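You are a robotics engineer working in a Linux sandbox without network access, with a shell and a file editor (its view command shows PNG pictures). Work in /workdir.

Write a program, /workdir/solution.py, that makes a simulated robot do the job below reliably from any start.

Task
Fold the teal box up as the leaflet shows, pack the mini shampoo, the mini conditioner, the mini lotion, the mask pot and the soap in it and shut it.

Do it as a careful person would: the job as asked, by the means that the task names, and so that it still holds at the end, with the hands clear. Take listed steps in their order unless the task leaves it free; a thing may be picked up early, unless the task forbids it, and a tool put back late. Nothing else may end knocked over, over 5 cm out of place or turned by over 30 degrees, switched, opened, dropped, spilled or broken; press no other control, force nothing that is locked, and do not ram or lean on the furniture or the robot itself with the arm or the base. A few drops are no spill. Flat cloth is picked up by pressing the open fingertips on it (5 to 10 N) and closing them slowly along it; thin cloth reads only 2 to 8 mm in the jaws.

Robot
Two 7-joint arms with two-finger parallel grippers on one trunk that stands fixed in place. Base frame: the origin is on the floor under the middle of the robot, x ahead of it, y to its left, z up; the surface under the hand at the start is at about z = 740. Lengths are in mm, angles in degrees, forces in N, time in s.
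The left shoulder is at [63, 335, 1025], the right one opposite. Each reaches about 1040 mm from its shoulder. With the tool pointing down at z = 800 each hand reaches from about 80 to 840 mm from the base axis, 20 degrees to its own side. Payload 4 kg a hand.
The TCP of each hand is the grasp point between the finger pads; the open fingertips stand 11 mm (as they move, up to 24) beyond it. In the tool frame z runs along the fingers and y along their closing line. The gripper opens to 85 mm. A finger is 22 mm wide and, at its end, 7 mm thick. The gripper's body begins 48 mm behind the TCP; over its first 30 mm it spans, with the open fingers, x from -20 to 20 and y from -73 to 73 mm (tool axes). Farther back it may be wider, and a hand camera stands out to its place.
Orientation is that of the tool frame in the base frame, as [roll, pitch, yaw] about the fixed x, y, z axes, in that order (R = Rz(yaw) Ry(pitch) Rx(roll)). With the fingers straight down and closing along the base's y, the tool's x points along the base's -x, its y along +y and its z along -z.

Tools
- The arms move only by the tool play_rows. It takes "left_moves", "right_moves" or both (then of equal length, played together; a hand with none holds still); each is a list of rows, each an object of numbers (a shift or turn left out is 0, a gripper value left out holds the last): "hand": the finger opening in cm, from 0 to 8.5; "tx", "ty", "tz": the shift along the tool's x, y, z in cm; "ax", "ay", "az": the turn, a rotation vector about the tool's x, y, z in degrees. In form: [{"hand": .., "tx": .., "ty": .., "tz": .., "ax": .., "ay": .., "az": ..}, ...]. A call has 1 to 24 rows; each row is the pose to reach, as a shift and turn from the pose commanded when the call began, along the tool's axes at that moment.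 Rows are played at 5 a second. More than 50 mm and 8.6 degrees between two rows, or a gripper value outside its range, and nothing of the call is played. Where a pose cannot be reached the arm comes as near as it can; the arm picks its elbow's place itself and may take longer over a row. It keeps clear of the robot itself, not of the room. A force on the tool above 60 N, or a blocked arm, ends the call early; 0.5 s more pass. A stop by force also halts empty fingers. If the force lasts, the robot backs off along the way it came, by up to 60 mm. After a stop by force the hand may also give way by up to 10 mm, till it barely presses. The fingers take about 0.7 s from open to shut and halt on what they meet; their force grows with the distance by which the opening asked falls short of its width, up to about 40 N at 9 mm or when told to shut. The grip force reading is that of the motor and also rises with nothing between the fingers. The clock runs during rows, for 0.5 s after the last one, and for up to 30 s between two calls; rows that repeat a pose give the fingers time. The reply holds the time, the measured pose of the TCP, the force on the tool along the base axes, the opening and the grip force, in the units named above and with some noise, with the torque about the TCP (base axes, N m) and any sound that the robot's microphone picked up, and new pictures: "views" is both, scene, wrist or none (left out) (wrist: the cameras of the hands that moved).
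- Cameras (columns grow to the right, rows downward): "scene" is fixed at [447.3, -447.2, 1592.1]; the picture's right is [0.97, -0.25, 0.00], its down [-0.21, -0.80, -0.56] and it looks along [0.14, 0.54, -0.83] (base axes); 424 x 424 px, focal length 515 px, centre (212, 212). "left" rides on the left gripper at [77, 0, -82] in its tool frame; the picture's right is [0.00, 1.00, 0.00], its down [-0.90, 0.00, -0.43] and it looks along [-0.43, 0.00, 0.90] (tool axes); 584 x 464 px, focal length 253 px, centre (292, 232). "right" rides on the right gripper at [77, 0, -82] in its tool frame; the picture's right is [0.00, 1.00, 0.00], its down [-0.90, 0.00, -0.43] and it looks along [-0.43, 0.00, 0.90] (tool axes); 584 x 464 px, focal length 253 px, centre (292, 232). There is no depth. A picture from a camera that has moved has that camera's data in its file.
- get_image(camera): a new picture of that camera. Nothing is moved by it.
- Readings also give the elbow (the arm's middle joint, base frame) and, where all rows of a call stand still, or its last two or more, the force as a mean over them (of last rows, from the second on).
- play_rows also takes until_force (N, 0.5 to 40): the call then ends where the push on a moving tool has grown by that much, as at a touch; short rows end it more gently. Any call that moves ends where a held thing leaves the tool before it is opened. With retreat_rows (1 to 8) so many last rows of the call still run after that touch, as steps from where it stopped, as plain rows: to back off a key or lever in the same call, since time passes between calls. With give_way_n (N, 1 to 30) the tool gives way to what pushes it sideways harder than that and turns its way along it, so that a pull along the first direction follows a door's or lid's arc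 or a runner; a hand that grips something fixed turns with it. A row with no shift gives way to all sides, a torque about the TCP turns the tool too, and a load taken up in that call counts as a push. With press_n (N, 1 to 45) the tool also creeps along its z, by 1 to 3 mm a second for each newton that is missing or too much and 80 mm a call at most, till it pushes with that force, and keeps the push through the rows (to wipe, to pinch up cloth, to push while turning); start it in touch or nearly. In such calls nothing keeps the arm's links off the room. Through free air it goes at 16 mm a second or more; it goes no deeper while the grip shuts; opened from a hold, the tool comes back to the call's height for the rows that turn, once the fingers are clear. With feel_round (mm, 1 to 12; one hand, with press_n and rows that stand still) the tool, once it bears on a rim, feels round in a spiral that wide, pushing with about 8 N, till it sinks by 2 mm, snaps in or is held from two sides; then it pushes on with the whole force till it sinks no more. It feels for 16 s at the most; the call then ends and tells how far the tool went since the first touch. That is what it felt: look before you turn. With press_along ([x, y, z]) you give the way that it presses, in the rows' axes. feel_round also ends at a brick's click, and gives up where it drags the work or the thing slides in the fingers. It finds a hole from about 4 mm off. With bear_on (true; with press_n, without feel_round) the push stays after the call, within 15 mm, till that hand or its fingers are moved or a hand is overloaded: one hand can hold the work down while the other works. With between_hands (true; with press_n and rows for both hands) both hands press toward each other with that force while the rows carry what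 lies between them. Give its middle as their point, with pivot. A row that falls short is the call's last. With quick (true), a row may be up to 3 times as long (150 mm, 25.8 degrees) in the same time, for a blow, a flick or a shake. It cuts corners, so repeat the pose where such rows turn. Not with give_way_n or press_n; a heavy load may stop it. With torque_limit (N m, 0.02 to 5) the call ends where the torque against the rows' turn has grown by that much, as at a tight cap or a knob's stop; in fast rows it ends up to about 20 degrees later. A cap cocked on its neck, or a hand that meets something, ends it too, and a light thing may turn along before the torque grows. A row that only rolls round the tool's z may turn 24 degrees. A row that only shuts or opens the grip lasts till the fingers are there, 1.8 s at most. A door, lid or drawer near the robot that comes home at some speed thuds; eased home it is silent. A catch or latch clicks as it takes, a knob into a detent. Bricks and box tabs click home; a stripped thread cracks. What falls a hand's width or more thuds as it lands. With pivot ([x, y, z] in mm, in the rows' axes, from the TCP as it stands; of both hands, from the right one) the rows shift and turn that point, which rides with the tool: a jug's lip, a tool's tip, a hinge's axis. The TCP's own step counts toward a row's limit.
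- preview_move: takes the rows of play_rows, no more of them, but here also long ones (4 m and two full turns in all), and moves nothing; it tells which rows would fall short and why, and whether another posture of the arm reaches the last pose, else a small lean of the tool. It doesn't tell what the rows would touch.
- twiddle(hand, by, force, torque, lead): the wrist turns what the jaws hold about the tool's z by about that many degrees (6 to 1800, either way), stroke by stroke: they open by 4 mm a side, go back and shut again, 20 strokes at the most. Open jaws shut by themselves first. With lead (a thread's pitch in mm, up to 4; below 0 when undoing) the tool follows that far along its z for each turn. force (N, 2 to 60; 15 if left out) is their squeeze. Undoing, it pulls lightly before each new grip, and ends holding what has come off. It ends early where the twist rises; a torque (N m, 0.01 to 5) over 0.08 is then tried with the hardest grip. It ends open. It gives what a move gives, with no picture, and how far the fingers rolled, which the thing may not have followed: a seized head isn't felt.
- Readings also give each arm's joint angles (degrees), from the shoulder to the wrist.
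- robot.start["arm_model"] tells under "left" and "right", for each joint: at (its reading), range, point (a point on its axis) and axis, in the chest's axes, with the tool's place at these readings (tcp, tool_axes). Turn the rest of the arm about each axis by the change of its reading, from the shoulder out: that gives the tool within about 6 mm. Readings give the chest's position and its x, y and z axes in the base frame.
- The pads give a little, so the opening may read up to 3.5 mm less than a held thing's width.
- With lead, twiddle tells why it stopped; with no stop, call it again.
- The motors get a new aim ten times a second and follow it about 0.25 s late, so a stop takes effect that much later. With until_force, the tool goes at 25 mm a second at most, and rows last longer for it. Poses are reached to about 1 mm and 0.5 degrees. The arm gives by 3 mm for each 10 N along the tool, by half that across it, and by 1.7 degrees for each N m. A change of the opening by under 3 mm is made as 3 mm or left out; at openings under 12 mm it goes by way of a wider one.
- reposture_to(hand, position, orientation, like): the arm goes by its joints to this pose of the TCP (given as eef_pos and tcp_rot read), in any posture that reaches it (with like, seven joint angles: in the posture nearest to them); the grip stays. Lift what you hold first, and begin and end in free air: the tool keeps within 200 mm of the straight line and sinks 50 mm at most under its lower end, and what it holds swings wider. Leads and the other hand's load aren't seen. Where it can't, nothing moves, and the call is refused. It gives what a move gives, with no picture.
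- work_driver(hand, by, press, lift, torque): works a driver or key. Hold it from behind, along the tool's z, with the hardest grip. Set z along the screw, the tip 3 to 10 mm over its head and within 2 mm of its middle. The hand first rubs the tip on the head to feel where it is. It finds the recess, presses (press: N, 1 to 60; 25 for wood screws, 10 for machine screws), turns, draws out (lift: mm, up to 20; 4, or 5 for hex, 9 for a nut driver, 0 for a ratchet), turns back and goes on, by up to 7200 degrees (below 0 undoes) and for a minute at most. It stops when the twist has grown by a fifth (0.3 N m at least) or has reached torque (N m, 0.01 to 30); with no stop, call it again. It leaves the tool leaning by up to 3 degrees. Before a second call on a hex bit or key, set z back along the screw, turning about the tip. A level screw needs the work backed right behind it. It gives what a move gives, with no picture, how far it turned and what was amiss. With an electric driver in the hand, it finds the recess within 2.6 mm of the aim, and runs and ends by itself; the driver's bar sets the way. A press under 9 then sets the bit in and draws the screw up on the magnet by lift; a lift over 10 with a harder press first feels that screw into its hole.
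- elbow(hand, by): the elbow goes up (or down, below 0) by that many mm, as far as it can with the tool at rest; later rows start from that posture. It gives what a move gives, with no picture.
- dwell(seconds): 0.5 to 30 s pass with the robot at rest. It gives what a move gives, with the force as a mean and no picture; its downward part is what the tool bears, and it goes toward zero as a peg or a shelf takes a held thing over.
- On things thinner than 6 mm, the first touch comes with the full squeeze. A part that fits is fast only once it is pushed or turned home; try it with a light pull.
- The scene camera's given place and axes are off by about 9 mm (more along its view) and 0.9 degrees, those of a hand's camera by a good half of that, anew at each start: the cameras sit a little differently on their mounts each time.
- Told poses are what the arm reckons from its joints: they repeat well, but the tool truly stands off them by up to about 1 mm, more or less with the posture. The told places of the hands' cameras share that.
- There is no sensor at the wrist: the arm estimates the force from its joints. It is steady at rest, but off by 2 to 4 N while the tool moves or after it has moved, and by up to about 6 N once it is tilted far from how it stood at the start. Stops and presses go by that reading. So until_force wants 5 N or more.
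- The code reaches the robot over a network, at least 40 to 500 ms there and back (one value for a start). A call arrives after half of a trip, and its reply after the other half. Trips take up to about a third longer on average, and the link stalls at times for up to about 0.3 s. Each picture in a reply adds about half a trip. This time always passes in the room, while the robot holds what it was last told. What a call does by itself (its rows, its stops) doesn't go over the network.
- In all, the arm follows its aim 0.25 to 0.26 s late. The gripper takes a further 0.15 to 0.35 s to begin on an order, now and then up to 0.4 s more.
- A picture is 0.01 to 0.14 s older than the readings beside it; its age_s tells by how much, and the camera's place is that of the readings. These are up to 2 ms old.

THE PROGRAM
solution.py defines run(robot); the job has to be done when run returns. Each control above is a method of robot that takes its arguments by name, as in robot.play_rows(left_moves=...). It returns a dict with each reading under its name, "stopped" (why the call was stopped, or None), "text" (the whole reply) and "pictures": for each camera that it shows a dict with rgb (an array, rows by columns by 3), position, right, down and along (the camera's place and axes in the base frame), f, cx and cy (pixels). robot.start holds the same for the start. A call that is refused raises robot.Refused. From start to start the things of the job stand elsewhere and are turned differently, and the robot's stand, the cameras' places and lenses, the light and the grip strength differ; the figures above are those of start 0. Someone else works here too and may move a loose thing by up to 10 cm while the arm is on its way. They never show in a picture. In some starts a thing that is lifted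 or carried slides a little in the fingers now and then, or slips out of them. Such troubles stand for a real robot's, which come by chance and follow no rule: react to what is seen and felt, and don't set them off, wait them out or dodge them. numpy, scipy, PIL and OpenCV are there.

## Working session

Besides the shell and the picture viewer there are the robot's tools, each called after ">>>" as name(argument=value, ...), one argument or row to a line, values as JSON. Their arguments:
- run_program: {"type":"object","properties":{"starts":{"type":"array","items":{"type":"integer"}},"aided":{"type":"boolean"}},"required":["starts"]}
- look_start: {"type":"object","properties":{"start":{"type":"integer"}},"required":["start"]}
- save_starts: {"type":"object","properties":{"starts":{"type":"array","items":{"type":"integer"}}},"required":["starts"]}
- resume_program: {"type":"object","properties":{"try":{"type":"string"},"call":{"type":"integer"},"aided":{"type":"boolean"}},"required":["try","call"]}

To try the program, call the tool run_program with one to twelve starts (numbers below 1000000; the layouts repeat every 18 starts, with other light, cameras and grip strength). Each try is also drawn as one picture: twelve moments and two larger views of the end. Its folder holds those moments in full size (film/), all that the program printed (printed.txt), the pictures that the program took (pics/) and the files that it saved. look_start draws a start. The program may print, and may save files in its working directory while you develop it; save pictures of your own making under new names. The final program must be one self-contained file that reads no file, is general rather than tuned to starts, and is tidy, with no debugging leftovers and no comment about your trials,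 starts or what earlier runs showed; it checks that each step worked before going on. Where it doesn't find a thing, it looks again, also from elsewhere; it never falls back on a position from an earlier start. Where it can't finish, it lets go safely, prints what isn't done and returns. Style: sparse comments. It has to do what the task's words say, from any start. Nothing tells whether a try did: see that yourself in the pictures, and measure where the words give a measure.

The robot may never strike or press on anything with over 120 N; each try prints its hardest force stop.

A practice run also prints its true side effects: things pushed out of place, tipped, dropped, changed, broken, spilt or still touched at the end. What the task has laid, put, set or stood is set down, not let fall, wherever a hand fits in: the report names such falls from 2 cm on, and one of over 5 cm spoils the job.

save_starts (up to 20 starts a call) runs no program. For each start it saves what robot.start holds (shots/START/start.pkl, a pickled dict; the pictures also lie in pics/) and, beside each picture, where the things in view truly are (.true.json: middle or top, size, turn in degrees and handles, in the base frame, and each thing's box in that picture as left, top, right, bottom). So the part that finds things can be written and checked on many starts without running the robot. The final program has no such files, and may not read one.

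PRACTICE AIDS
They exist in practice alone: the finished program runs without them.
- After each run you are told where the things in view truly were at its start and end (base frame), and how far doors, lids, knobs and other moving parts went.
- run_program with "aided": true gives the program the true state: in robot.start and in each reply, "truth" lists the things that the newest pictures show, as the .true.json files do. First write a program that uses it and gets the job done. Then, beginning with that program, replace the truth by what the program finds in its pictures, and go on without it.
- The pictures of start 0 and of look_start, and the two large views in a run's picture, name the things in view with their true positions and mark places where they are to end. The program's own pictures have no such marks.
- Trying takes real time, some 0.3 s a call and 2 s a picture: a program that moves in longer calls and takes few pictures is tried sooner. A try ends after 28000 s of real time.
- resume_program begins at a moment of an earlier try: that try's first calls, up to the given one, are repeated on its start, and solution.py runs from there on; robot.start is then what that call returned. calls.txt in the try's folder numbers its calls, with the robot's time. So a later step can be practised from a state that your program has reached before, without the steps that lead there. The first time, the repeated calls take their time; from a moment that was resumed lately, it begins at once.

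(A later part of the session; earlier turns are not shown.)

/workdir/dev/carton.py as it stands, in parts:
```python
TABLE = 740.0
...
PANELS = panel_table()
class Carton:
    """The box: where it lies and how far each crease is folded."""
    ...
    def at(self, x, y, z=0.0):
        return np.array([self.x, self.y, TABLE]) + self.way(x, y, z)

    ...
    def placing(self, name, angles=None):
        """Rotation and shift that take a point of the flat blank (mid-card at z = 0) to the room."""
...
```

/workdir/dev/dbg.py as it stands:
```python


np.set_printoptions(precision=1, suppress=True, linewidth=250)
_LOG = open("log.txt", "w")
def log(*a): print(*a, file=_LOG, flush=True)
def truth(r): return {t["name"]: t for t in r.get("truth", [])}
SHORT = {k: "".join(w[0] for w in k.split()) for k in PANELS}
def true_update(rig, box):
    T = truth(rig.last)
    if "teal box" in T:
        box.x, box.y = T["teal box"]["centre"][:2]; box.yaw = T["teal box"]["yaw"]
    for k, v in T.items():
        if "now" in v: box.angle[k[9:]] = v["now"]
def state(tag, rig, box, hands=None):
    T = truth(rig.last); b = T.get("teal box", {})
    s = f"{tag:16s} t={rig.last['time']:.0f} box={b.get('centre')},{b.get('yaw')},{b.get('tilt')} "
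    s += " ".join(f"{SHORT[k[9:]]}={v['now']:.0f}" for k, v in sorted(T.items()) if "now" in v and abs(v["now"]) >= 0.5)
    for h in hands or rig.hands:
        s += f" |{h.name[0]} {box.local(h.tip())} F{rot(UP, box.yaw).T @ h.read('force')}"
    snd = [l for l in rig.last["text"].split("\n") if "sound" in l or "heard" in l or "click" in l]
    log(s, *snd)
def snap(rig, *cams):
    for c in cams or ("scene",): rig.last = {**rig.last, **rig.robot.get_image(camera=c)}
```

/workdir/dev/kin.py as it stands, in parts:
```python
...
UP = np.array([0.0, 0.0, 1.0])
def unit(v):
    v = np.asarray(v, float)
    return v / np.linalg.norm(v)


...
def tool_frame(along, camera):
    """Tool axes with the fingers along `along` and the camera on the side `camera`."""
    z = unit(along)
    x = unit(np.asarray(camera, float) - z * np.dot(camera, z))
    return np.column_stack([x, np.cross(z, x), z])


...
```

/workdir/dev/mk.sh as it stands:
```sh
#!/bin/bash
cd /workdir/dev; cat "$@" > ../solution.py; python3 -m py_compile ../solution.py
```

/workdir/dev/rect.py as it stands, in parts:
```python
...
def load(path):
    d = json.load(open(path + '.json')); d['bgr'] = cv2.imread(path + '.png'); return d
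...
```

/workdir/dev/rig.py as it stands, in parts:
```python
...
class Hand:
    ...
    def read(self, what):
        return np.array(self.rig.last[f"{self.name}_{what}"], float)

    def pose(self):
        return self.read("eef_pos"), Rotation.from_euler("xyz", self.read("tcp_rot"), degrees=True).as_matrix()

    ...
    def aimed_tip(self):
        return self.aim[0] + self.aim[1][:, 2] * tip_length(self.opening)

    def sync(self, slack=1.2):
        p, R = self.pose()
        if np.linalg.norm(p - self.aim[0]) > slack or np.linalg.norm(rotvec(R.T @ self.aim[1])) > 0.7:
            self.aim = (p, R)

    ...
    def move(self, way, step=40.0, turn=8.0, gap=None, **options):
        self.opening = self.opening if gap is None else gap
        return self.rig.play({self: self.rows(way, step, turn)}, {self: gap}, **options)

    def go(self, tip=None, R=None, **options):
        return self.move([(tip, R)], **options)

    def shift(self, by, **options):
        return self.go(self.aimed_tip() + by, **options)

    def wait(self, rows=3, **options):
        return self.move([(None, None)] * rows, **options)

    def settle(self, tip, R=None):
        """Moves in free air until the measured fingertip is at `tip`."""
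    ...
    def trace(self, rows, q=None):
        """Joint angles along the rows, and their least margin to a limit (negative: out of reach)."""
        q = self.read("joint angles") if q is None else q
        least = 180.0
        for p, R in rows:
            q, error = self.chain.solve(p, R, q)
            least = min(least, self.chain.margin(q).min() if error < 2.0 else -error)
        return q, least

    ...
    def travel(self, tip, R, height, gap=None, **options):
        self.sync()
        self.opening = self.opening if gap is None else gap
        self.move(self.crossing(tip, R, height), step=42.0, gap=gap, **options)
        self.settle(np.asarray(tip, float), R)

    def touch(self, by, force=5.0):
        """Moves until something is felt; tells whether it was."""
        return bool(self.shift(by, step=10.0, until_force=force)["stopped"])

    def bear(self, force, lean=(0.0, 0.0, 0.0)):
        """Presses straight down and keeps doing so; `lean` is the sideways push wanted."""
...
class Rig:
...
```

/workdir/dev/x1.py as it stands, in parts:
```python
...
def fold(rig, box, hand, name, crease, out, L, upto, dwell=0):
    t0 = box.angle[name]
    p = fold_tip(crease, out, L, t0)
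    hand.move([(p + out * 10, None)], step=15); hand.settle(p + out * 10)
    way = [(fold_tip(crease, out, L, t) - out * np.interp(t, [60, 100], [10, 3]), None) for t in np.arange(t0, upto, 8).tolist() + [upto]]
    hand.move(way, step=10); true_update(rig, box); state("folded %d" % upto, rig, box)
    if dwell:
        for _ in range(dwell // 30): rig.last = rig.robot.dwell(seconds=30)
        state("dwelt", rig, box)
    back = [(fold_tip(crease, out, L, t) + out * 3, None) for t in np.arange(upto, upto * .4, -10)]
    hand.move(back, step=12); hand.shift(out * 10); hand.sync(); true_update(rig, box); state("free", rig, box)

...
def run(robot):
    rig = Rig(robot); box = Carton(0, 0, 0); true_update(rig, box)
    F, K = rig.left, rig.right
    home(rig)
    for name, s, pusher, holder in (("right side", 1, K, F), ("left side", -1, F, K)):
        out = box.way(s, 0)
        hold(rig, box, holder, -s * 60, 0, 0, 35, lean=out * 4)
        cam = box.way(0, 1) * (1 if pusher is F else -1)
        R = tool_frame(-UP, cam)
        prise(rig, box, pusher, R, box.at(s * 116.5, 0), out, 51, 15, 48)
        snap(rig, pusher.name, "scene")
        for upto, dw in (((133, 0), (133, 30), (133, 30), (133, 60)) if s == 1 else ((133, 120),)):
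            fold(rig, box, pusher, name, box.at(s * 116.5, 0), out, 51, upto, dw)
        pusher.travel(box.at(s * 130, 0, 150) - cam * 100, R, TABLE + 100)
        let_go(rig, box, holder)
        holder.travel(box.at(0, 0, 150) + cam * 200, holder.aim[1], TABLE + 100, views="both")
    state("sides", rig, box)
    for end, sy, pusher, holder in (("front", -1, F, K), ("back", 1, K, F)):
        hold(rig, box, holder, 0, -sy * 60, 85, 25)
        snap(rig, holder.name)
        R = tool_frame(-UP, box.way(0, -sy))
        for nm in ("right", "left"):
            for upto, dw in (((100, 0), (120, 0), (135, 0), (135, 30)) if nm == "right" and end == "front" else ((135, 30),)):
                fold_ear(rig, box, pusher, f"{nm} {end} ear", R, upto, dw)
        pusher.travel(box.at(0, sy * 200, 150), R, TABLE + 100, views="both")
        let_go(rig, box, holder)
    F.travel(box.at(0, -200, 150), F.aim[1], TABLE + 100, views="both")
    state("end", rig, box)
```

View /workdir/runs/011_start8/film.png

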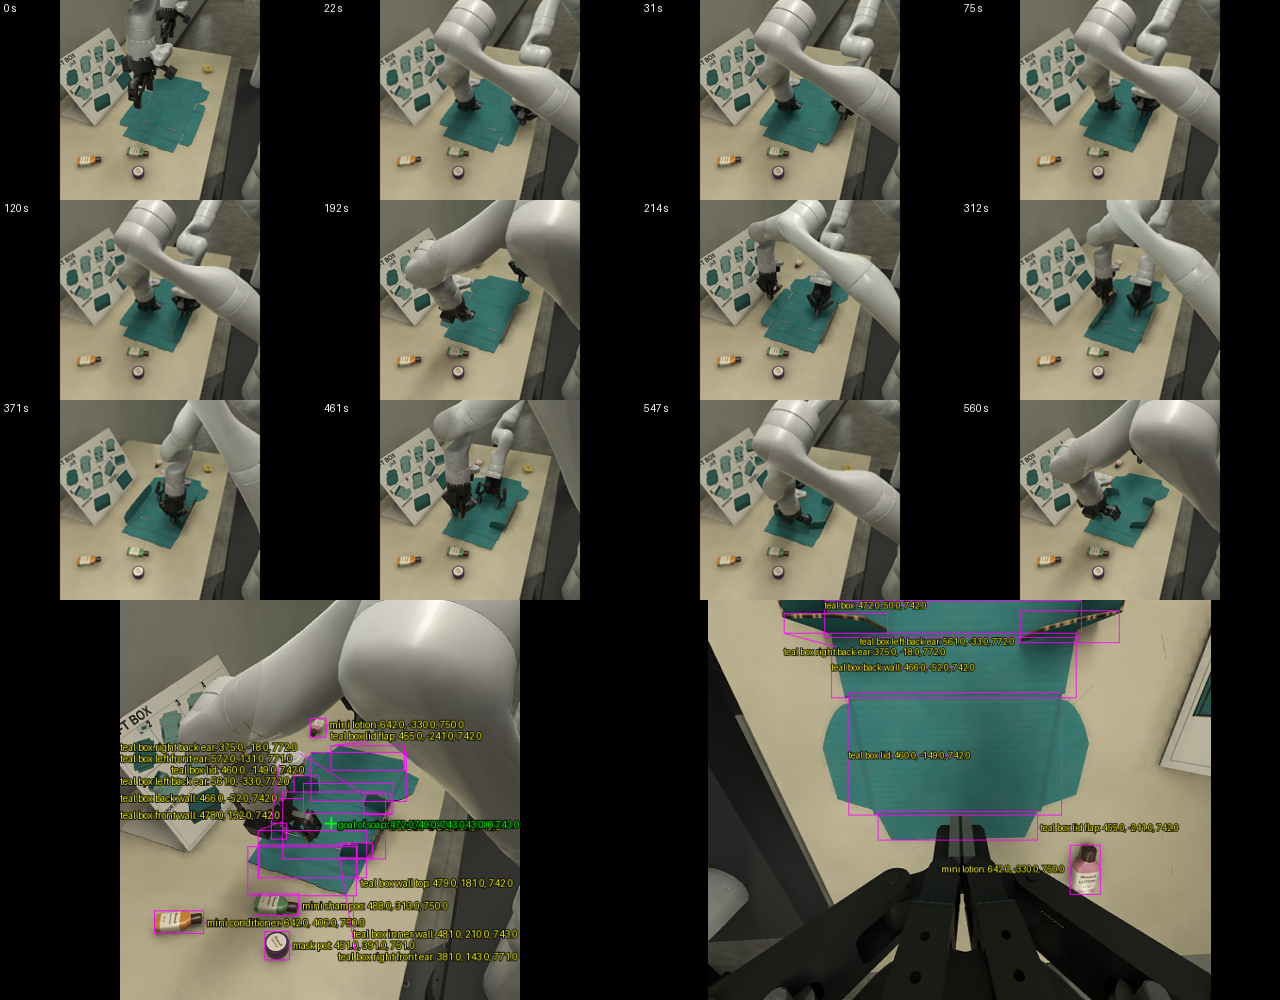

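```bash
cd /workdir; cat runs/011_start8/log.txt | cut -c1-230 | head -40; ls shots/8 shots/8/pics; cat shots/8/pics/000_scene.true.json | python3 -c "
import json,sys
d=json.load(sys.stdin)
for t in (d if isinstance(d,list) else d.get('things',d)): print(t)"
```

```text
left [-21.9  22.4 -39.3 103.4  16.2  60.   66.6]
right [-21.8  22.3 -39.4 103.5  16.4  59.9  66.3]
hold             t=18 box=[466.0, 74.0, 741.0],177.0,0  |l [-60.5  -0.2   6.7] F[-2.5 -0.6 33.4] |r [ -2.4 354.1 199. ] F[-1.2 -0.4  0.5]
pressed          t=25 box=[466.0, 74.0, 741.0],177.0,0  |l [-60.5  -0.2   6.6] F[-2.4 -0.8 34.9] |r [171.9   0.3   0.2] F[14.2  2.2  3.6]
prised           t=29 box=[466.0, 73.0, 741.0],177.0,0 rs=53 |l [-60.8  -0.2   6.6] F[-2.7 -0.7 34.8] |r [151.8   0.2  40.4] F[10.3  1.7  5.8]
free             t=30 box=[466.0, 73.0, 741.0],177.0,0 rs=22 |l [-60.8  -1.2   6.6] F[-2.6 -0.5 34.8] |r [180.5  -0.5  38.2] F[-1.1  1.1  1.8]
folded 133       t=36 box=[466.0, 73.0, 741.0],177.0,0 rs=132 |l [-60.8  -1.2   6.6] F[-2.7 -0.7 34.9] |r [99.1 -0.7 29.1] F[4.4 1.6 1.3]
free             t=40 box=[466.0, 73.0, 741.0],177.0,0 rs=66 |l [-60.8  -1.2   6.6] F[-2.6 -0.6 35.1] |r [167.   -0.2  34. ] F[-1.4 -0.6 -0.7]
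folded 133       t=44 box=[466.0, 73.0, 741.0],177.0,0 rs=132 |l [-60.8  -1.2   6.6] F[-2.7 -0.6 34.9] |r [97.7 -0.5 29.7] F[ 3.5  0.9 -0.7]
dwelt            t=75 box=[466.0, 73.0, 741.0],177.0,0 rs=133 |l [-60.9  -1.1   6.6] F[-3.8  0.  34.2] |r [96.8 -0.3 29.6] F[ 3.1  1.  -0.9]
free             t=78 box=[466.0, 73.0, 741.0],177.0,0 rs=79 |l [-60.8  -1.2   6.6] F[-3.7  0.  33.9] |r [167.1  -0.3  34. ] F[-0.2  0.8  0.7]
folded 133       t=82 box=[466.0, 73.0, 741.0],177.0,0 rs=133 |l [-60.9  -1.1   6.6] F[-3.9 -0.  33.9] |r [97.3 -0.  29.6] F[3.4 0.3 1.8]
dwelt            t=112 box=[466.0, 73.0, 741.0],177.0,0 rs=133 |l [-60.7  -1.2   6.6] F[-3.6 -0.1 34.1] |r [97.1 -0.3 29.3] F[2.3 0.4 2.5]
free             t=116 box=[466.0, 73.0, 741.0],177.0,0 rs=79 |l [-60.7  -1.2   6.6] F[-3.6  0.  33.8] |r [167.   -0.2  33.6] F[-1.3  0.9 -0.2]
folded 133       t=120 box=[466.0, 73.0, 741.0],177.0,0 rs=132 |l [-60.7  -1.1   6.6] F[-3.6  0.  33.9] |r [98.6 -0.4 28.6] F[ 3.3 -0.   0.6]
dwelt            t=182 box=[466.0, 73.0, 741.0],177.0,0 rs=132 |l [-60.7  -1.1   6.6] F[-3.6 -0.2 34.3] |r [98.5 -0.2 28.8] F[2.2 0.4 0.9]
free             t=185 box=[466.0, 73.0, 741.0],177.0,0 rs=79 |l [-60.7  -1.1   6.6] F[-3.5 -0.1 34.1] |r [167.3  -0.2  33.8] F[-2.5  1.6  0.8]
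hold             t=202 box=[462.0, 75.0, 741.0],177.0,0 rs=79 |l [  -3.5 -197.5  150.9] F[ 0.3  0.6 -0.5] |r [56.8  1.7  7.4] F[ 3.4  1.6 34.5]
pressed          t=209 box=[462.0, 75.0, 741.0],177.0,0 ls=4 rs=79 |l [-171.3   -0.1    3.6] F[-12.3   2.5  -1.2] |r [56.7  1.7  7.4] F[ 3.6  1.4 34.7]
prised           t=213 box=[462.0, 75.0, 741.0],177.0,0 ls=61 rs=79 |l [-145.6   -0.1   44.6] F[-7.3 -0.3  4.8] |r [56.9  1.6  7.3] F[ 3.5  1.3 34.2]
free             t=214 box=[462.0, 75.0, 741.0],177.0,0 ls=28 rs=79 |l [-173.9    0.1   37.3] F[ 1.7 -1.7 -0.4] |r [56.9  1.6  7.4] F[ 3.4  1.2 34.1]
folded 133       t=220 box=[462.0, 75.0, 741.0],177.0,0 ls=130 rs=79 |l [-98.5  -0.6  31. ] F[-2.9  0.7 -1.3] |r [56.8  1.6  7.4] F[ 3.4  1.2 34. ]
dwelt            t=343 box=[463.0, 75.0, 741.0],177.0,0 ls=133 rs=79 |l [-97.2  -0.2  30.2] F[-2.1  0.7 -1.3] |r [56.   1.4  7.4] F[ 1.8  0.7 33.2]
free             t=346 box=[463.0, 75.0, 741.0],177.0,0 ls=79 rs=79 |l [-165.     0.4   34. ] F[ 3.6  0.6 -2.8] |r [56.9  1.5  7.4] F[ 1.9  0.7 33.5]
sides            t=352 box=[462.0, 72.0, 741.0],178.0,0 ls=79 |l [-130.8 -100.4  149.7] F[ 0.2  0.4 -1.6] |r [ -0.1 200.3 149.8] F[-1.  -0.5  0.7]
hold             t=358 box=[462.0, 72.0, 741.0],178.0,0 ls=79 rs=79 |l [-133.1 -101.1  149.9] F[-0.1 -0.1 -1.3] |r [-0.9 57.1  6.4] F[-0.8  1.5 23.4]
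ear 100          t=364 box=[476.0, 56.0, 746.0],177.0,3 bw=2 fw=-12 iw=2 ls=79 rbe=-1 rfe=30 rs=112 wt=7 |l [ 85.6 -94.4  28.4] F[ 13.3 -23.7   8.1] |r [-10.   66.9   6.8] F[-7.8 14.5 24.8]
free             t=367 box=[477.0, 61.0, 741.0],176.0,0 ls=79 rbe=-1 rfe=13 rs=79 wt=1 |l [ 126.6 -122.3   78.5] F[-0.4  0.5 -2.4] |r [ 5.2 50.3  5.3] F[-8.4  6.9 24.3]
ear 120          t=371 box=[476.0, 61.0, 741.0],176.0,0 iw=1 ls=79 rbe=-1 rfe=118 rs=85 wt=1 |l [ 76.9 -66.4  28.2] F[-0.1 -1.2 -1.2] |r [ 5.6 50.   5.3] F[-8.   6.2 24.1]
free             t=374 box=[476.0, 62.0, 741.0],176.0,0 ls=79 rbe=-1 rfe=60 rs=78 wt=1 |l [ 100.5 -112.9   77.8] F[ 0.3  0.  -1. ] |r [ 4.9 50.6  5.2] F[-7.8  5.8 24.2]
ear 135          t=378 box=[475.0, 62.0, 741.0],176.0,0 iw=1 ls=79 rbe=-1 rfe=130 rs=77 wt=1 |l [ 80.5 -55.7  28.2] F[ 0.7 -0.1 -0.4] |r [ 5.5 50.1  5.2] F[-7.6  5.5 24.1]
free             t=382 box=[475.0, 62.0, 741.0],176.0,0 ls=79 rbe=-1 rfe=66 rs=75 wt=1 |l [  99.  -112.8   78.3] F[ 0.6  1.  -0.4] |r [ 4.8 49.7  5.2] F[-7.8  5.3 24. ]
ear 135          t=385 box=[475.0, 62.0, 741.0],176.0,0 iw=1 ls=79 rbe=-1 rfe=130 rs=75 wt=1 |l [ 81.7 -55.8  28. ] F[ 1.5 -2.  -1.4] |r [ 4.9 49.5  5.2] F[-7.4  4.7 23.8]
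free             t=419 box=[474.0, 63.0, 741.0],176.0,0 ls=79 rbe=-1 rfe=77 rs=75 wt=1 |l [ 100.3 -111.6   78. ] F[ 2.   0.5 -0.3] |r [ 4.4 49.7  5.3] F[-6.6  4.1 24.1]
ear 135          t=425 box=[473.0, 63.0, 741.0],177.0,0 iw=1 lfe=135 ls=78 rbe=-1 rs=75 wt=1 |l [-81.2 -55.4  28.2] F[-0.1 -1.  -1. ] |r [ 5.2 49.7  5.1] F[-5.9  3.8 23.8]
free             t=459 box=[473.0, 63.0, 741.0],176.0,0 lfe=80 ls=76 rbe=-1 rs=75 wt=1 |l [-101.5 -113.    78.2] F[ 1.4 -1.1 -1.2] |r [ 4.5 49.2  5.1] F[-5.5  3.5 24.2]
hold             t=469 box=[472.0, 62.0, 743.0],176.0,1 bw=-1 fw=1 iw=1 lfe=72 ls=80 rbe=-1 rfe=70 rs=79 wt=1 |l [ -2.2 -69.6  11.6] F[ 2.7 -6.6 22.7] |r [11.1 50.1 31.1] F[-1.5 -1.   0.6]
ear 135          t=475 box=[473.0, 53.0, 742.0],177.0,1 bw=-1 fw=1 iw=1 lfe=64 ls=85 rbe=147 rfe=59 rs=84 wt=1 |l [ -1.  -68.6   6.6] F[ 2.8 -8.1 24.7] |r [79.7 55.2 28.3] F[-2.1  1.2  0.4]
free             t=510 box=[473.0, 51.0, 742.0],177.0,1 bw=-1 fw=1 iw=1 lfe=62 ls=86 rbe=88 rfe=59 rs=85 wt=1 |l [ -0.7 -78.7   6.4] F[ 1.7 -7.  23.8] |r [103.1  99.7  78.2] F[ 0.  -0.3 -0.3]
ear 135          t=516 box=[473.0, 51.0, 742.0],177.0,0 bw=-1 fw=0 iw=1 lbe=133 lfe=62 ls=87 rfe=59 rs=85 wt=1 |l [ -0.7 -78.6   6.3] F[ 1.6 -6.6 25. ] |r [-76.4  54.8  27.9] F[0.3 1.8 0.5]
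shots/8:
pics
start.pkl

shots/8/pics:
000_left.json
000_left.png
000_left.true.json
000_right.json
000_right.png
000_right.true.json
000_scene.json
000_scene.png
000_scene.true.json
{'name': 'teal box', 'centre': [466.0, 74.0, 741.0], 'size': [233.0, 153.0, 3.0], 'yaw': 177.0, 'tilt': 0, 'foot_top_z': [740.0, 743.0], 'box': [156, 209, 282, 283]}
{'name': 'mini shampoo', 'centre': [488.0, 313.0, 750.0], 'size': [34.0, 82.0, 21.0], 'yaw': 100.0, 'tilt': 0, 'foot_top_z': [740.0, 761.0], 'box': [141, 311, 189, 334]}
{'name': 'teal box inside', 'top': [466.0, 72.0, 743.0], 'size': [206.0, 116.0], 'yaw': 177.0}
{'name': 'mini conditioner', 'centre': [642.0, 406.0, 750.0], 'size': [34.0, 82.0, 21.0], 'yaw': 118.0, 'tilt': 0, 'foot_top_z': [740.0, 761.0], 'box': [36, 329, 88, 353]}
{'name': 'mini lotion', 'centre': [642.0, -330.0, 750.0], 'size': [34.0, 82.0, 21.0], 'yaw': 2.0, 'tilt': 0, 'foot_top_z': [740.0, 761.0]}
{'name': 'mask pot', 'centre': [451.0, 391.0, 751.0], 'size': [43.0, 43.0, 22.0], 'yaw': 144.0, 'tilt': 0, 'foot_top_z': [740.0, 762.0], 'box': [153, 351, 179, 381]}
{'name': 'soap', 'centre': [347.0, -370.0, 750.0], 'size': [60.0, 40.0, 20.0], 'yaw': -76.0, 'tilt': 0, 'foot_top_z': [740.0, 760.0], 'box': [305, 138, 321, 156]}
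{'name': 'teal box left lid wing', 'centre': [587.0, -135.0, 741.0], 'handles': [[602.0, -148.0, 741.0]], 'moves': 'turns', 'axis': [-0.05, -1.0, 0.0], 'pivot': [568.0, -131.0, 741.0], 'now': 0.0, 'shut_open': [90.0, 0.0], 'box': [194, 167, 218, 196]}
{'name': 'teal box lid', 'centre': [456.0, -125.0, 741.0], 'moves': 'turns', 'axis': [-1.0, 0.05, 0.0], 'pivot': [459.0, -54.0, 741.0], 'now': 0.0, 'shut_open': [90.0, 0.0], 'box': [198, 166, 303, 220]}
{'name': 'teal box lid flap', 'centre': [451.0, -218.0, 741.0], 'handles': [[450.0, -232.0, 741.0]], 'moves': 'turns', 'axis': [-1.0, 0.05, 0.0], 'pivot': [452.0, -197.0, 741.0], 'now': 0.0, 'shut_open': [90.0, 0.0], 'box': [221, 162, 300, 185]}
{'name': 'teal box inner wall', 'centre': [474.0, 233.0, 741.0], 'handles': [[475.0, 250.0, 741.0]], 'moves': 'turns', 'axis': [1.0, -0.05, 0.0], 'pivot': [473.0, 208.0, 741.0], 'now': -0.0, 'shut_open': [90.0, 0.0], 'box': [133, 270, 250, 324]}
{'name': 'teal box back wall', 'centre': [461.0, -29.0, 741.0], 'moves': 'turns', 'axis': [-1.0, 0.05, 0.0], 'pivot': [462.0, -3.0, 741.0], 'now': -0.0, 'shut_open': [90.0, 0.0], 'box': [187, 196, 289, 235]}
{'name': 'teal box left back ear', 'centre': [603.0, -35.0, 741.0], 'handles': [[591.0, -57.0, 741.0]], 'moves': 'turns', 'axis': [-1.0, 0.05, 0.0], 'pivot': [605.0, -7.0, 741.0], 'now': 0.0, 'shut_open': [90.0, 0.0], 'box': [173, 192, 195, 209]}
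{'name': 'teal box wall top', 'centre': [473.0, 205.0, 741.0], 'moves': 'turns', 'axis': [1.0, -0.05, 0.0], 'pivot': [472.0, 201.0, 741.0], 'now': -0.0, 'shut_open': [90.0, 0.0], 'box': [144, 268, 251, 304]}
{'name': 'teal box front wall', 'centre': [471.0, 176.0, 741.0], 'moves': 'turns', 'axis': [1.0, -0.05, 0.0], 'pivot': [470.0, 150.0, 741.0], 'now': -0.0, 'shut_open': [90.0, 0.0], 'box': [144, 251, 261, 303]}
{'name': 'teal box right front ear', 'centre': [329.0, 183.0, 741.0], 'handles': [[335.0, 206.0, 741.0]], 'moves': 'turns', 'axis': [1.0, -0.05, 0.0], 'pivot': [327.0, 154.0, 741.0], 'now': -0.0, 'shut_open': [90.0, 0.0], 'box': [253, 283, 285, 311]}
```

```bash
cd /workdir/dev; cat > x3.py <<'EOF'


FINGERTIP = np.array([(sx * 11.0, sy * y, z) for sx in (1, -1) for sy in (1, -1) for y, z in ((6.0, 0.0), (12.4, -7.0))])


def against(point, normal, R):
    """Where the tip of the shut fingers is when they touch a face at `point`."""
    corners = FINGERTIP @ R.T
    depth = corners @ normal
    weight = np.exp(-(depth - depth.min()) / 2.0)
    corner = weight @ corners / weight.sum()
    return point - corner - normal * (depth.min() - corner @ normal)


def flap_tip(box, name, angles, R, overlap=18.0, along=0.0):
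    """The fingertip's place for pushing a panel near its edge, and the panel's outer normal."""
    Rp, t = box.placing(name, angles)
    _, crease, out, outline = PANELS[name]
    out = np.array([*out, 0.0])
    length = max((np.array(outline) - crease) @ out[:2])
    edge = Rp @ (np.array([*crease, 0.0]) + out * length + np.cross(UP, out) * along) + t
    e, n = Rp @ out, -Rp[:, 2]
    if n[2] < 0 and e[2] > 0:
        level = unit(n * [1, 1, 0])
        tip = edge + level * (12.4 + 1.5 * e[2]) - UP * overlap
    else:
        tip = against(edge - e * (overlap - 7.0) + n * 1.5, n, R)
    tip[2] = max(tip[2], TABLE + 4.0)
    return tip, n


def dwell(rig, seconds):
    rig.last = rig.robot.dwell(seconds=seconds)


def hold(rig, box, hand, x, y, away, camera, force=30, lean=(0, 0, 0), tilt=25):
    R = tool_frame(-UP - away * np.tan(np.radians(tilt)), camera)
    hand.travel(box.at(x, y, 18), R, TABLE + 100, gap=0)
    hand.touch(-25 * UP)
    hand.bear(force, np.array(lean))
    true_update(rig, box); state("hold", rig, box)


def let_go(rig, box, hand):
    hand.shift(30 * UP, step=10); hand.sync()


def prise(rig, box, hand, R, crease, out, L, force, upto):
    edge = crease + out * L
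    hand.travel(edge + out * 12 + 8 * UP, R, TABLE + 90, gap=0)
    hand.touch(-15 * UP)
    z = hand.tip()[2]
    p = edge + out * 5; p[2] = z
    hand.go(p, step=4)
    along = list(R.T @ -out)
    hand.wait(4, press_n=force, press_along=along); state("pressed", rig, box)
    p = hand.aimed_tip()
    way = [(p + L * (out * (np.cos(t) - 1) + UP * np.sin(t)), None) for t in np.radians(np.linspace(0, upto, 16)[1:])]
    hand.move(way, press_n=force, press_along=along); state("prised", rig, box)
    hand.shift(out * 35, step=10); hand.sync()
    true_update(rig, box); state("free", rig, box)


def fold(rig, box, hand, name, upto, seconds):
    R = hand.aim[1]
    t0 = box.angle[name]
    out = box.way(*PANELS[name][2])
    p = flap_tip(box, name, {name: t0}, R)[0]
    hand.go(p + out * 10, step=15); hand.settle(p + out * 10)
    way = []
    for t in np.arange(t0, upto, 8).tolist() + [upto]:
        p, n = flap_tip(box, name, {name: t}, R)
        way.append((p - n * (t > 90) * 2, None))
    hand.move(way, step=10); true_update(rig, box); state("folded %d" % upto, rig, box)
    dwell(rig, seconds); state("dwelt", rig, box)
    back = [(flap_tip(box, name, {name: t}, R)[0], None) for t in np.arange(upto, upto * .45, -10)]
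    hand.move(back, step=12); hand.shift(out * 10); hand.sync(); true_update(rig, box); state("free", rig, box)


def ear_tip(box, name, R, deg, side=90, r=48, z=18):
    Rp, t = box.placing(name, {name: deg, PANELS[name][0]: side})
    _, crease, out, _ = PANELS[name]
    c = Rp @ [crease[0], crease[1] + out[1] * r, 0] + t
    n = -unit(Rp[:, 2] * [1, 1, 0])
    p = c + n * (1.5 - (FINGERTIP @ R.T @ n).min())
    p[2] = TABLE + z
    return p, n


def fold_ear(rig, box, hand, name, R, upto, seconds):
    p, n = ear_tip(box, name, R, 0)
    hand.travel(p + n * 22, R, TABLE + 80, gap=0)
    for a, b in ((0, 30), (30, 70), (70, 110), (110, upto)):
        hand.move([(ear_tip(box, name, R, t)[0], None) for t in np.arange(a, b, 10).tolist() + [b]], step=12); state("ear %d" % b, rig, box)
    dwell(rig, seconds)
    hand.move([(ear_tip(box, name, R, t)[0], None) for t in np.arange(upto, upto * .4, -12)] + [(None, None)])
    hand.shift(60 * UP); true_update(rig, box); state("free", rig, box)


def home(rig):
    for h in rig.hands:
        R = tool_frame(-UP, [0, -h.side, 0]); p = np.array([450, h.side * 280, 950.])
        rig.last = rig.robot.reposture_to(hand=h.name, position=list(p), orientation=list(Rotation.from_matrix(R).as_euler("xyz", degrees=True)), like=[-18, 23, -41, 102, 17, 60, 61])
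        h.aim = h.pose(); log(h.name, h.read("joint angles"))


def look(rig, box, *cams):
    snap(rig, *cams); true_update(rig, box); state("look", rig, box)


def sides(rig, box, F, K):
    for name, s, pusher, holder in (("right side", 1, K, F), ("left side", -1, F, K)):
        out = box.way(s, 0)
        cam = box.way(0, 1) * (1 if pusher is F else -1)
        hold(rig, box, holder, -s * 60, 0, cam, -cam, 35, lean=out * 4)
        R = tool_frame(-UP, cam)
        prise(rig, box, pusher, R, box.at(s * 116.5, 0), out, 51, 15, 48)
        look(rig, box, pusher.name)
        fold(rig, box, pusher, name, 135, 5 if s == 1 else 12)
        pusher.travel(box.at(s * 130, 0, 150) - cam * 100, R, TABLE + 100)
        let_go(rig, box, holder)
        holder.travel(box.at(0, 0, 150) + cam * 200, holder.aim[1], TABLE + 100)
    look(rig, box, "left", "right")


def ears(rig, box, F, K):
    for end, sy, pusher, holder in (("back", 1, K, F), ("front", -1, F, K)):
        hold(rig, box, holder, 0, -sy * 40, box.way(0, -sy), box.way(-1, 0), 25)
        R = tool_frame(-UP, box.way(-1, 0))
        for nm in ("right", "left"):
            fold_ear(rig, box, pusher, f"{nm} {end} ear", R, 142, 5)
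        pusher.travel(box.at(0, sy * 200, 150), R, TABLE + 100)
        look(rig, box, pusher.name, holder.name)
        if end == "back":
            let_go(rig, box, holder)
            holder.travel(box.at(0, -200, 150), holder.aim[1], TABLE + 100)
EOF
cat > r.py <<'EOF'


def run(robot):
    rig = Rig(robot); box = Carton(0, 0, 0); true_update(rig, box)
    F, K = rig.left, rig.right
    home(rig)
    sides(rig, box, F, K)
    ears(rig, box, F, K)
    look(rig, box, "scene")
EOF
./mk.sh kin.py rig.py carton.py dbg.py x3.py r.py
```

```text
(no output)
```

>>> run_program(
  starts=[8],
  aided=true,
)

```text
start 8: the program ran to its end; ended at 199 s after 102 calls; force stops 0; side effects: gift pack is still touched; picture: runs/013_start8/film.png
truly, at the start (base frame, mm): teal box middle [466.0, 74.0, 741.0], turned 177.0 degrees; mini shampoo middle [488.0, 313.0, 750.0], turned 100.0 degrees; teal box inside top [466.0, 72.0, 743.0], turned 177.0 degrees; mini conditioner middle [642.0, 406.0, 750.0], turned 118.0 degrees; mini lotion middle [642.0, -330.0, 750.0], turned 2.0 degrees; mask pot middle [451.0, 391.0, 751.0], turned 144.0 degrees; soap middle [347.0, -370.0, 750.0], turned -76.0 degrees; teal box left lid wing middle [587.0, -135.0, 741.0], turned to 0.0 degrees (shut 90.0, open 0.0); teal box lid middle [456.0, -125.0, 741.0], turned to 0.0 degrees (shut 90.0, open 0.0); teal box lid flap middle [451.0, -218.0, 741.0], turned to 0.0 degrees (shut 90.0, open 0.0); teal box inner wall middle [474.0, 233.0, 741.0], turned to -0.0 degrees (shut 90.0, open 0.0); teal box back wall middle [461.0, -29.0, 741.0], turned to -0.0 degrees (shut 90.0, open 0.0); teal box left back ear middle [603.0, -35.0, 741.0], turned to 0.0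 degrees (shut 90.0, open 0.0); teal box wall top middle [473.0, 205.0, 741.0], turned to -0.0 degrees (shut 90.0, open 0.0); teal box front wall middle [471.0, 176.0, 741.0], turned to -0.0 degrees (shut 90.0, open 0.0); teal box right front ear middle [329.0, 183.0, 741.0], turned to -0.0 degrees (shut 90.0, open 0.0)
truly, at the end (base frame, mm): teal box middle [461.0, 74.0, 741.0], turned 178.0 degrees; mini shampoo middle [488.0, 313.0, 750.0], turned 100.0 degrees; teal box inside top [461.0, 73.0, 743.0], turned 178.0 degrees; mini conditioner middle [642.0, 406.0, 750.0], turned 118.0 degrees; mini lotion middle [642.0, -330.0, 750.0], turned 2.0 degrees; mask pot middle [451.0, 391.0, 751.0], turned 144.0 degrees; soap middle [347.0, -370.0, 750.0], turned -76.0 degrees; teal box back wall middle [457.0, -28.0, 741.0], turned to 0.1 degrees (shut 90.0, open 0.0); teal box left back ear middle [552.0, -8.0, 772.0], turned to 79.0 degrees (shut 90.0, open 0.0); teal box right back ear middle [363.0, -1.0, 773.0], turned to 77.9 degrees (shut 90.0, open 0.0); teal box left side middle [583.0, 70.0, 767.0], turned to 78.0 degrees (shut 90.0, open 0.0); teal box right side middle [339.0, 79.0, 766.0], turned to 76.2 degrees (shut 90.0, open 0.0); teal box lid middle [453.0, -125.0, 742.0], turned to -0.1 degrees (shut 90.0, open 0.0); teal box front wall middle [465.0, 177.0, 742.0], turned to 0.0 degrees (shut 90.0, open 0.0); teal box left front ear middle [558.0, 149.0, 772.0], turned to 79.5 degrees (shut 90.0, open 0.0); teal box right front ear middle [370.0, 157.0, 773.0], turned to 79.0 degrees (shut 90.0, open 0.0)
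truly, parts that move: teal box left lid wing turns from 90 (shut) to 0 (open) degrees: 0 at the start, 0 to 0 on the way, 0 at the end; teal box lid turns from 90 (shut) to 0 (open) degrees: 0 at the start, -0.1 to 0 on the way, -0.1 at the end; teal box lid flap turns from 90 (shut) to 0 (open) degrees: 0 at the start, 0 to 0 on the way, 0 at the end; teal box inner wall turns from 90 (shut) to 0 (open) degrees: -0 at the start, -0 to -0 on the way, -0 at the end; teal box back wall turns from 90 (shut) to 0 (open) degrees: -0 at the start, -0 to 0.1 on the way, 0.1 at the end; teal box left back ear turns from 90 (shut) to 0 (open) degrees: 0 at the start, -0.7 to 136.6 on the way, 79 at the end; teal box wall top turns from 90 (shut) to 0 (open) degrees: -0 at the start, -0 to -0 on the way, -0 at the end; teal box front wall turns from 90 (shut) to 0 (open) degrees: -0 at the start, -0 to -0 on the way, 0 at the end
```

```bash
cd /workdir; cat runs/013_start8/log.txt | cut -c1-220; tail -3 runs/013_start8/calls.txt
```

```text
left [-22.1  22.4 -39.6 103.5  16.3  59.9  66.3]
right [-22.1  22.3 -39.7 103.7  16.4  59.8  66.4]
hold             t=18 box=[466.0, 74.0, 741.0],177.0,0  |l [-60.    0.8   6.8] F[-2.3 -0.  33.7] |r [ -1.8 354.3 199. ] F[-0.2 -0.2  0.7]
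pressed          t=25 box=[466.0, 74.0, 741.0],177.0,0  |l [-60.    0.8   6.8] F[-2.6  0.1 33.4] |r [172.    0.2   0.4] F[14.5  1.4  3. ]
prised           t=29 box=[466.0, 74.0, 741.0],177.0,0 rs=52 |l [-60.2   0.8   6.7] F[-2.9  0.  33.4] |r [152.2  -0.   40.2] F[9.9 1.5 5.8]
free             t=30 box=[466.0, 74.0, 741.0],177.0,0 rs=22 |l [-60.3   0.8   6.7] F[-2.7  0.1 33.5] |r [180.5   0.1  38.2] F[-1.7  1.   0.8]
look             t=30 box=[466.0, 74.0, 741.0],177.0,0 rs=22 |l [-60.3   0.8   6.7] F[-2.7  0.1 33.5] |r [180.5   0.1  38.2] F[-1.7  1.   0.8]
folded 135       t=35 box=[466.0, 74.0, 741.0],177.0,0 rs=133 |l [-60.3   0.8   6.7] F[-2.7  0.1 33.7] |r [99.7 -0.6 27.1] F[4.6 0.1 1.2]
dwelt            t=41 box=[466.0, 74.0, 741.0],177.0,0 rs=133 |l [-60.3   0.8   6.7] F[-2.8  0.1 33.5] |r [99.4 -0.5 27.2] F[4.1 0.1 0.8]
free             t=44 box=[466.0, 74.0, 741.0],177.0,0 rs=77 |l [-60.3   0.8   6.7] F[-2.7  0.2 33.4] |r [161.9   0.2  29.8] F[-1.5 -0.1 -1.9]
hold             t=60 box=[462.0, 75.0, 741.0],177.0,0 rs=77 |l [  -4.2 -198.8  149.8] F[0.3 1.3 0.1] |r [56.7  0.9  7.4] F[ 2.1  2.7 33.3]
pressed          t=67 box=[462.0, 75.0, 741.0],177.0,0 ls=4 rs=77 |l [-171.4   -0.6    3.2] F[-12.9   3.5  -1.6] |r [56.6  0.9  7.3] F[ 2.5  3.1 35.5]
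prised           t=70 box=[462.0, 76.0, 741.0],177.0,0 ls=61 rs=77 |l [-145.8   -0.6   44.1] F[-6.6 -0.2  4.7] |r [56.7  0.8  7.3] F[ 2.6  2.8 35.1]
free             t=72 box=[462.0, 76.0, 741.0],177.0,0 ls=27 rs=77 |l [-173.7    1.1   37.5] F[-0.2 -1.2  0.1] |r [56.7  1.8  7.4] F[ 2.5  2.8 34.9]
look             t=72 box=[462.0, 76.0, 741.0],177.0,0 ls=27 rs=77 |l [-173.7    1.1   37.5] F[-0.2 -1.2  0.1] |r [56.7  1.8  7.4] F[ 2.5  2.8 34.9]
folded 135       t=77 box=[462.0, 76.0, 741.0],177.0,0 ls=133 rs=77 |l [-98.6  -0.4  27.7] F[-2.3 -0.6 -0.3] |r [56.7  1.7  7.4] F[ 2.4  2.7 34.8]
dwelt            t=89 box=[462.0, 76.0, 741.0],177.0,0 lbe=-1 lfe=-1 ls=135 rs=77 |l [-98.   -0.7  27. ] F[-1.7 -1.2  1.4] |r [56.6  1.7  7.3] F[ 2.3  2.8 35. ]
free             t=92 box=[462.0, 76.0, 741.0],177.0,0 lbe=-1 lfe=-1 ls=80 rs=77 |l [-161.7    0.3   29.4] F[ 0.4 -1.8 -0.2] |r [56.5  1.7  7.4] F[ 2.3  2.9 35.2]
look             t=97 box=[462.0, 73.0, 742.0],178.0,0 lbe=-1 lfe=-1 ls=80 |l [-132.2 -100.5  149.9] F[-0.1  0.6 -0.6] |r [  4.4 196.5 150.4] F[-1.1 -1.1  1. ]
hold             t=107 box=[462.0, 73.0, 741.0],178.0,0 lfe=-1 ls=80 rs=77 |l [  0.8 -39.4   3.1] F[ 0.3 -0.2 25.7] |r [  4.5 197.6 149.7] F[-1.3 -0.8  1.1]
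ear 30           t=113 box=[462.0, 73.0, 741.0],178.0,0 lfe=-1 ls=80 rbe=28 rs=90 |l [  0.7 -39.3   3.1] F[ 0.2  0.  25.6] |r [107.1 122.8  19. ] F[2.  1.8 0.4]
ear 70           t=114 box=[462.0, 73.0, 741.0],178.0,0 ls=80 rbe=68 rs=91 |l [  0.7 -39.3   3.1] F[ 0.3 -0.1 25.8] |r [ 76.6 105.6  19.3] F[0.7 2.9 0.7]
ear 110          t=116 box=[462.0, 73.0, 741.0],178.0,0 lfe=-1 ls=80 rbe=107 rs=87 |l [  0.7 -39.3   3.1] F[ 0.2  0.  25.5] |r [65.7 72.6 19.4] F[-0.7  3.   0. ]
ear 142          t=118 box=[462.0, 73.0, 741.0],178.0,0 lfe=-1 ls=80 rbe=134 rs=79 |l [  0.7 -39.4   3.1] F[ 0.2 -0.1 25.7] |r [72.4 45.8 19.3] F[-1.2  3.9  0.2]
free             t=127 box=[462.0, 73.0, 741.0],178.0,0 lfe=-1 ls=80 rbe=78 rs=76 |l [  0.7 -39.3   3.1] F[ 0.2 -0.2 25.8] |r [ 85.5 113.2  79.3] F[-1.2  0.4  0.1]
ear 30           t=131 box=[462.0, 73.0, 741.0],178.0,0 lbe=25 lfe=-1 ls=90 rs=76 |l [  0.7 -39.3   3.1] F[ 0.1  0.  25.5] |r [-107.5  123.2   18. ] F[-2.9  0.4  0.3]
ear 70           t=132 box=[462.0, 73.0, 741.0],178.0,0 lbe=68 lfe=-1 ls=90 rs=76 |l [  0.7 -39.3   3.1] F[ 0.1 -0.1 25.5] |r [-77.7 105.4  18. ] F[-2.5  2.2 -0.3]
ear 110          t=134 box=[462.0, 73.0, 741.0],178.0,0 lbe=109 lfe=-1 ls=87 rs=76 |l [  0.7 -39.3   3.1] F[ 0.2 -0.1 25.7] |r [-66.   72.4  18. ] F[-0.9  1.9  1. ]
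ear 142          t=136 box=[462.0, 73.0, 741.0],178.0,0 lbe=137 lfe=-1 ls=80 rbe=78 rs=76 |l [  0.7 -39.3   3.1] F[ 0.2  0.  25.7] |r [-73.5  46.3  18. ] F[0.2 2.1 1.3]
free             t=145 box=[462.0, 73.0, 741.0],178.0,0 lbe=79 lfe=-1 ls=77 rs=76 |l [  0.6 -39.3   3.1] F[ 0.1 -0.1 25.7] |r [-85.7 113.6  77.4] F[-1.1  1.4  0.5]
look             t=149 box=[462.0, 73.0, 741.0],178.0,0 lbe=79 lfe=-1 ls=77 rbe=78 rs=76 |l [  0.6 -39.3   3.1] F[ 0.   0.  25.5] |r [ -0.6 200.2 150.5] F[-0.4  0.9  1.4]
hold             t=159 box=[461.0, 74.0, 741.0],178.0,0 lbe=79 lfe=-1 ls=77 rbe=78 rs=76 |l [  -0.9 -199.3  149.4] F[-0.8  1.  -0.4] |r [-0.7 40.4  3.6] F[ 0.   2.  22.7]
ear 30           t=163 box=[461.0, 74.0, 741.0],178.0,0 lbe=79 ls=77 rbe=78 rfe=27 rs=89 |l [ 107.5 -123.1   17.4] F[ 3.8 -0.7  0.1] |r [-0.7 40.4  3.5] F[ 0.2  2.3 24.3]
ear 70           t=165 box=[461.0, 74.0, 741.0],178.0,0 lbe=79 ls=77 rbe=78 rfe=70 rs=90 |l [  77.4 -105.    17.3] F[ 0.8 -1.7 -1. ] |r [-0.7 40.4  3.5] F[ 0.3  2.3 24.5]
ear 110          t=167 box=[461.0, 74.0, 741.0],178.0,0 lbe=79 ls=77 rbe=78 rfe=109 rs=86 |l [ 65.9 -73.   17.5] F[ 0.  -0.8 -0.9] |r [-0.8 40.4  3.5] F[ 0.2  2.1 24.4]
ear 142          t=168 box=[461.0, 74.0, 741.0],178.0,0 lbe=79 ls=77 rbe=78 rfe=136 rs=78 |l [ 73.1 -46.4  18.1] F[-0.6  0.4 -0.3] |r [-0.8 40.4  3.5] F[ 0.   2.3 24.5]
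free             t=178 box=[461.0, 74.0, 741.0],178.0,0 lbe=79 ls=77 rbe=78 rfe=79 rs=76 |l [  85.5 -113.1   78. ] F[-2.1 -1.1 -0.6] |r [-0.8 40.4  3.5] F[ 0.   2.3 24.7]
ear 30           t=182 box=[461.0, 74.0, 741.0],178.0,0 lbe=79 lfe=27 ls=90 rbe=78 rs=76 |l [-107. -123.   18.] F[-1.2 -1.6 -2. ] |r [-0.9 40.4  3.5] F[-0.3  2.  24.2]
ear 70           t=183 box=[461.0, 74.0, 741.0],178.0,0 lbe=79 lfe=69 ls=90 rbe=78 rs=76 |l [ -76.9 -105.7   17.5] F[-0.3 -0.1 -1.7] |r [-0.9 40.3  3.5] F[-0.1  2.  24.6]
ear 110          t=185 box=[461.0, 74.0, 741.0],178.0,0 lbe=79 lfe=109 ls=88 rbe=78 rs=76 |l [-65.1 -72.7  17.7] F[ 1.2 -1.6 -0.5] |r [-0.9 40.3  3.5] F[-0.1  2.1 24.5]
ear 142          t=187 box=[461.0, 74.0, 741.0],178.0,0 lbe=79 lfe=136 ls=81 rbe=78 rs=76 |l [-72.3 -46.5  17.4] F[ 2.9 -0.4  1.1] |r [-1.  40.3  3.5] F[ 0.   2.1 24.4]
free             t=196 box=[461.0, 74.0, 741.0],178.0,0 lbe=79 lfe=80 ls=78 rbe=78 rs=76 |l [ -85.  -112.8   76.2] F[0.3 0.  0.2] |r [-1.1 40.3  3.5] F[-0.1  2.1 24.1]
look             t=198 box=[461.0, 74.0, 741.0],178.0,0 lbe=79 lfe=80 ls=78 rbe=78 rfe=79 rs=76 |l [   0.1 -200.5  150.8] F[-0.   0.6 -0.6] |r [-1.  40.3  3.5] F[-0.2  2.6 25. ]
look             t=198 box=[461.0, 74.0, 741.0],178.0,0 lbe=79 lfe=80 ls=78 rbe=78 rfe=79 rs=76 |l [   0.1 -200.5  150.8] F[-0.   0.6 -0.6] |r [-1.  40.3  3.5] F[-0.2  2.6 25. ]
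100 198.1 s get_image
101 198.3 s get_image
102 198.4 s get_image
```

```bash
cd /workdir/dev; cat >> dbg.py <<'EOF'
def resume(robot, start=8):
    import pickle
    log(list(robot.start.keys()))
    first = dict(robot.start)
    if "arm_model" not in first:
        first["arm_model"] = pickle.load(open(f"/workdir/shots/{start}/start.pkl", "rb"))["arm_model"]
    first.update(robot.dwell(seconds=0.5))
    robot.start = first
    rig = Rig(robot); box = Carton(0, 0, 0)
    for h in rig.hands:
        if h.opening < 3: h.opening = 0.0
    for c in ("left", "right", "scene"):
        snap(rig, c); true_update(rig, box)
    state("resume", rig, box)
    return rig, box
EOF
cat > x4.py <<'EOF'


def front(rig, box, F, K):
    out = box.way(0, -1)
    let_go(rig, box, K)
    hold(rig, box, K, 0, 15, -out, box.way(-1, 0), 35, lean=out * 4)
    R = tool_frame(-UP, box.way(-1, 0))
    prise(rig, box, F, R, box.at(0, -76.5), out, 105.5, 15, 40)
    look(rig, box, "left")
    A = lambda t, a, b: {"front wall": t, "wall top": a, "inner wall": b}
    p = flap_tip(box, "inner wall", {}, R)[0]
    F.go(p + out * 10, step=15); F.settle(p + out * 10)
    t0 = box.angle["front wall"]
    stages = [(t0, 5, 5), (50, 6, 6), (70, 6, 6), (90, 8, 7), (90, 40, 15), (90, 75, 15), (90, 90, 30), (90, 90, 60), (90, 90, 80), (90, 90, 90)]
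    for a, b in zip(stages, stages[1:]):
        way = [(flap_tip(box, "inner wall", A(*(np.array(a) + (np.array(b) - a) * k)), R, 20)[0], None) for k in (1 / 3, 2 / 3, 1)]
        F.move(way, step=10); state(str(b), rig, box)
    for _ in range(4):
        F.shift(out * 3); state("more", rig, box)
    look(rig, box, "left", "right", "scene")
    dwell(rig, 3)
    for _ in range(3):
        F.shift(-out * 8); state("back", rig, box)
    F.shift(100 * UP); state("up", rig, box)
    look(rig, box, "left", "right", "scene")
EOF
cat > r.py <<'EOF'


def run(robot):
    rig, box = resume(robot)
    F, K = rig.left, rig.right
    look(rig, box, "left")
    front(rig, box, F, K)
EOF
./mk.sh kin.py rig.py carton.py dbg.py x3.py x4.py r.py
```

```text
(no output)
```

>>> resume_program(
  try="013_start8",
  call=102,
  aided=true,
)

```text
start 8: the program ran to its end; ended at 247 s after 43 calls; force stops 1, the hardest at 60 N; side effects: gift pack is still touched; picture: runs/014_start8/film.png
truly, at the start (base frame, mm): teal box middle [466.0, 74.0, 741.0], turned 177.0 degrees; mini shampoo middle [488.0, 313.0, 750.0], turned 100.0 degrees; teal box inside top [466.0, 72.0, 743.0], turned 177.0 degrees; mini conditioner middle [642.0, 406.0, 750.0], turned 118.0 degrees; mini lotion middle [642.0, -330.0, 750.0], turned 2.0 degrees; mask pot middle [451.0, 391.0, 751.0], turned 144.0 degrees; soap middle [347.0, -370.0, 750.0], turned -76.0 degrees; teal box left lid wing middle [587.0, -135.0, 741.0], turned to 0.0 degrees (shut 90.0, open 0.0); teal box lid middle [456.0, -125.0, 741.0], turned to 0.0 degrees (shut 90.0, open 0.0); teal box lid flap middle [451.0, -218.0, 741.0], turned to 0.0 degrees (shut 90.0, open 0.0); teal box inner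 wall middle [474.0, 233.0, 741.0], turned to -0.0 degrees (shut 90.0, open 0.0); teal box back wall middle [461.0, -29.0, 741.0], turned to -0.0 degrees (shut 90.0, open 0.0); teal box left back ear middle [603.0, -35.0, 741.0], turned to 0.0 degrees (shut 90.0, open 0.0); teal box wall top middle [473.0, 205.0, 741.0], turned to -0.0 degrees (shut 90.0, open 0.0); teal box front wall middle [471.0, 176.0, 741.0], turned to -0.0 degrees (shut 90.0, open 0.0); teal box right front ear middle [329.0, 183.0, 741.0], turned to -0.0 degrees (shut 90.0, open 0.0)
truly, at the end (base frame, mm): teal box middle [462.0, 74.0, 741.0], turned 178.0 degrees; mini shampoo middle [488.0, 313.0, 750.0], turned 100.0 degrees; teal box inside top [462.0, 73.0, 743.0], turned 178.0 degrees; mini conditioner middle [642.0, 406.0, 750.0], turned 118.0 degrees; mask pot middle [451.0, 391.0, 751.0], turned 144.0 degrees; soap middle [347.0, -370.0, 750.0], turned -76.0 degrees; teal box back wall middle [458.0, -28.0, 741.0], turned to 0.0 degrees (shut 90.0, open 0.0); teal box left back ear middle [553.0, -8.0, 772.0], turned to 78.9 degrees (shut 90.0, open 0.0); teal box right back ear middle [363.0, -1.0, 773.0], turned to 77.7 degrees (shut 90.0, open 0.0); teal box left side middle [584.0, 70.0, 767.0], turned to 78.0 degrees (shut 90.0, open 0.0); teal box right side middle [339.0, 79.0, 766.0], turned to 76.2 degrees (shut 90.0, open 0.0); teal box front wall middle [466.0, 177.0, 742.0], turned to 0.2 degrees (shut 90.0, open 0.0); teal box left front ear middle [559.0, 149.0, 772.0], turned to 79.2 degrees (shut 90.0, open 0.0); teal box right front ear middle [371.0, 157.0, 773.0], turned to 78.8 degrees (shut 90.0, open 0.0); teal box wall top middle [467.0, 205.0, 742.0],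 turned to 3.0 degrees (shut 90.0, open 0.0); teal box lid middle [454.0, -125.0, 741.0], turned to -0.0 degrees (shut 90.0, open 0.0)
truly, parts that move: teal box left lid wing turns from 90 (shut) to 0 (open) degrees: 0 at the start, 0 to 0 on the way, 0 at the end; teal box lid turns from 90 (shut) to 0 (open) degrees: 0 at the start, -0.1 to 0 on the way, -0 at the end; teal box lid flap turns from 90 (shut) to 0 (open) degrees: 0 at the start, 0 to 0 on the way, 0 at the end; teal box inner wall turns from 90 (shut) to 0 (open) degrees: -0 at the start, -1.6 to -0 on the way, -1.4 at the end; teal box back wall turns from 90 (shut) to 0 (open) degrees: -0 at the start, -0 to 0.2 on the way, 0 at the end; teal box left back ear turns from 90 (shut) to 0 (open) degrees: 0 at the start, -0.7 to 136.6 on the way, 78.9 at the end; teal box wall top turns from 90 (shut) to 0 (open) degrees: -0 at the start, -0 to 3 on the way, 3 at the end; teal box front wall turns from 90 (shut) to 0 (open) degrees: -0 at the start, -0 to 0.4 on the way, 0.2 at the end
```

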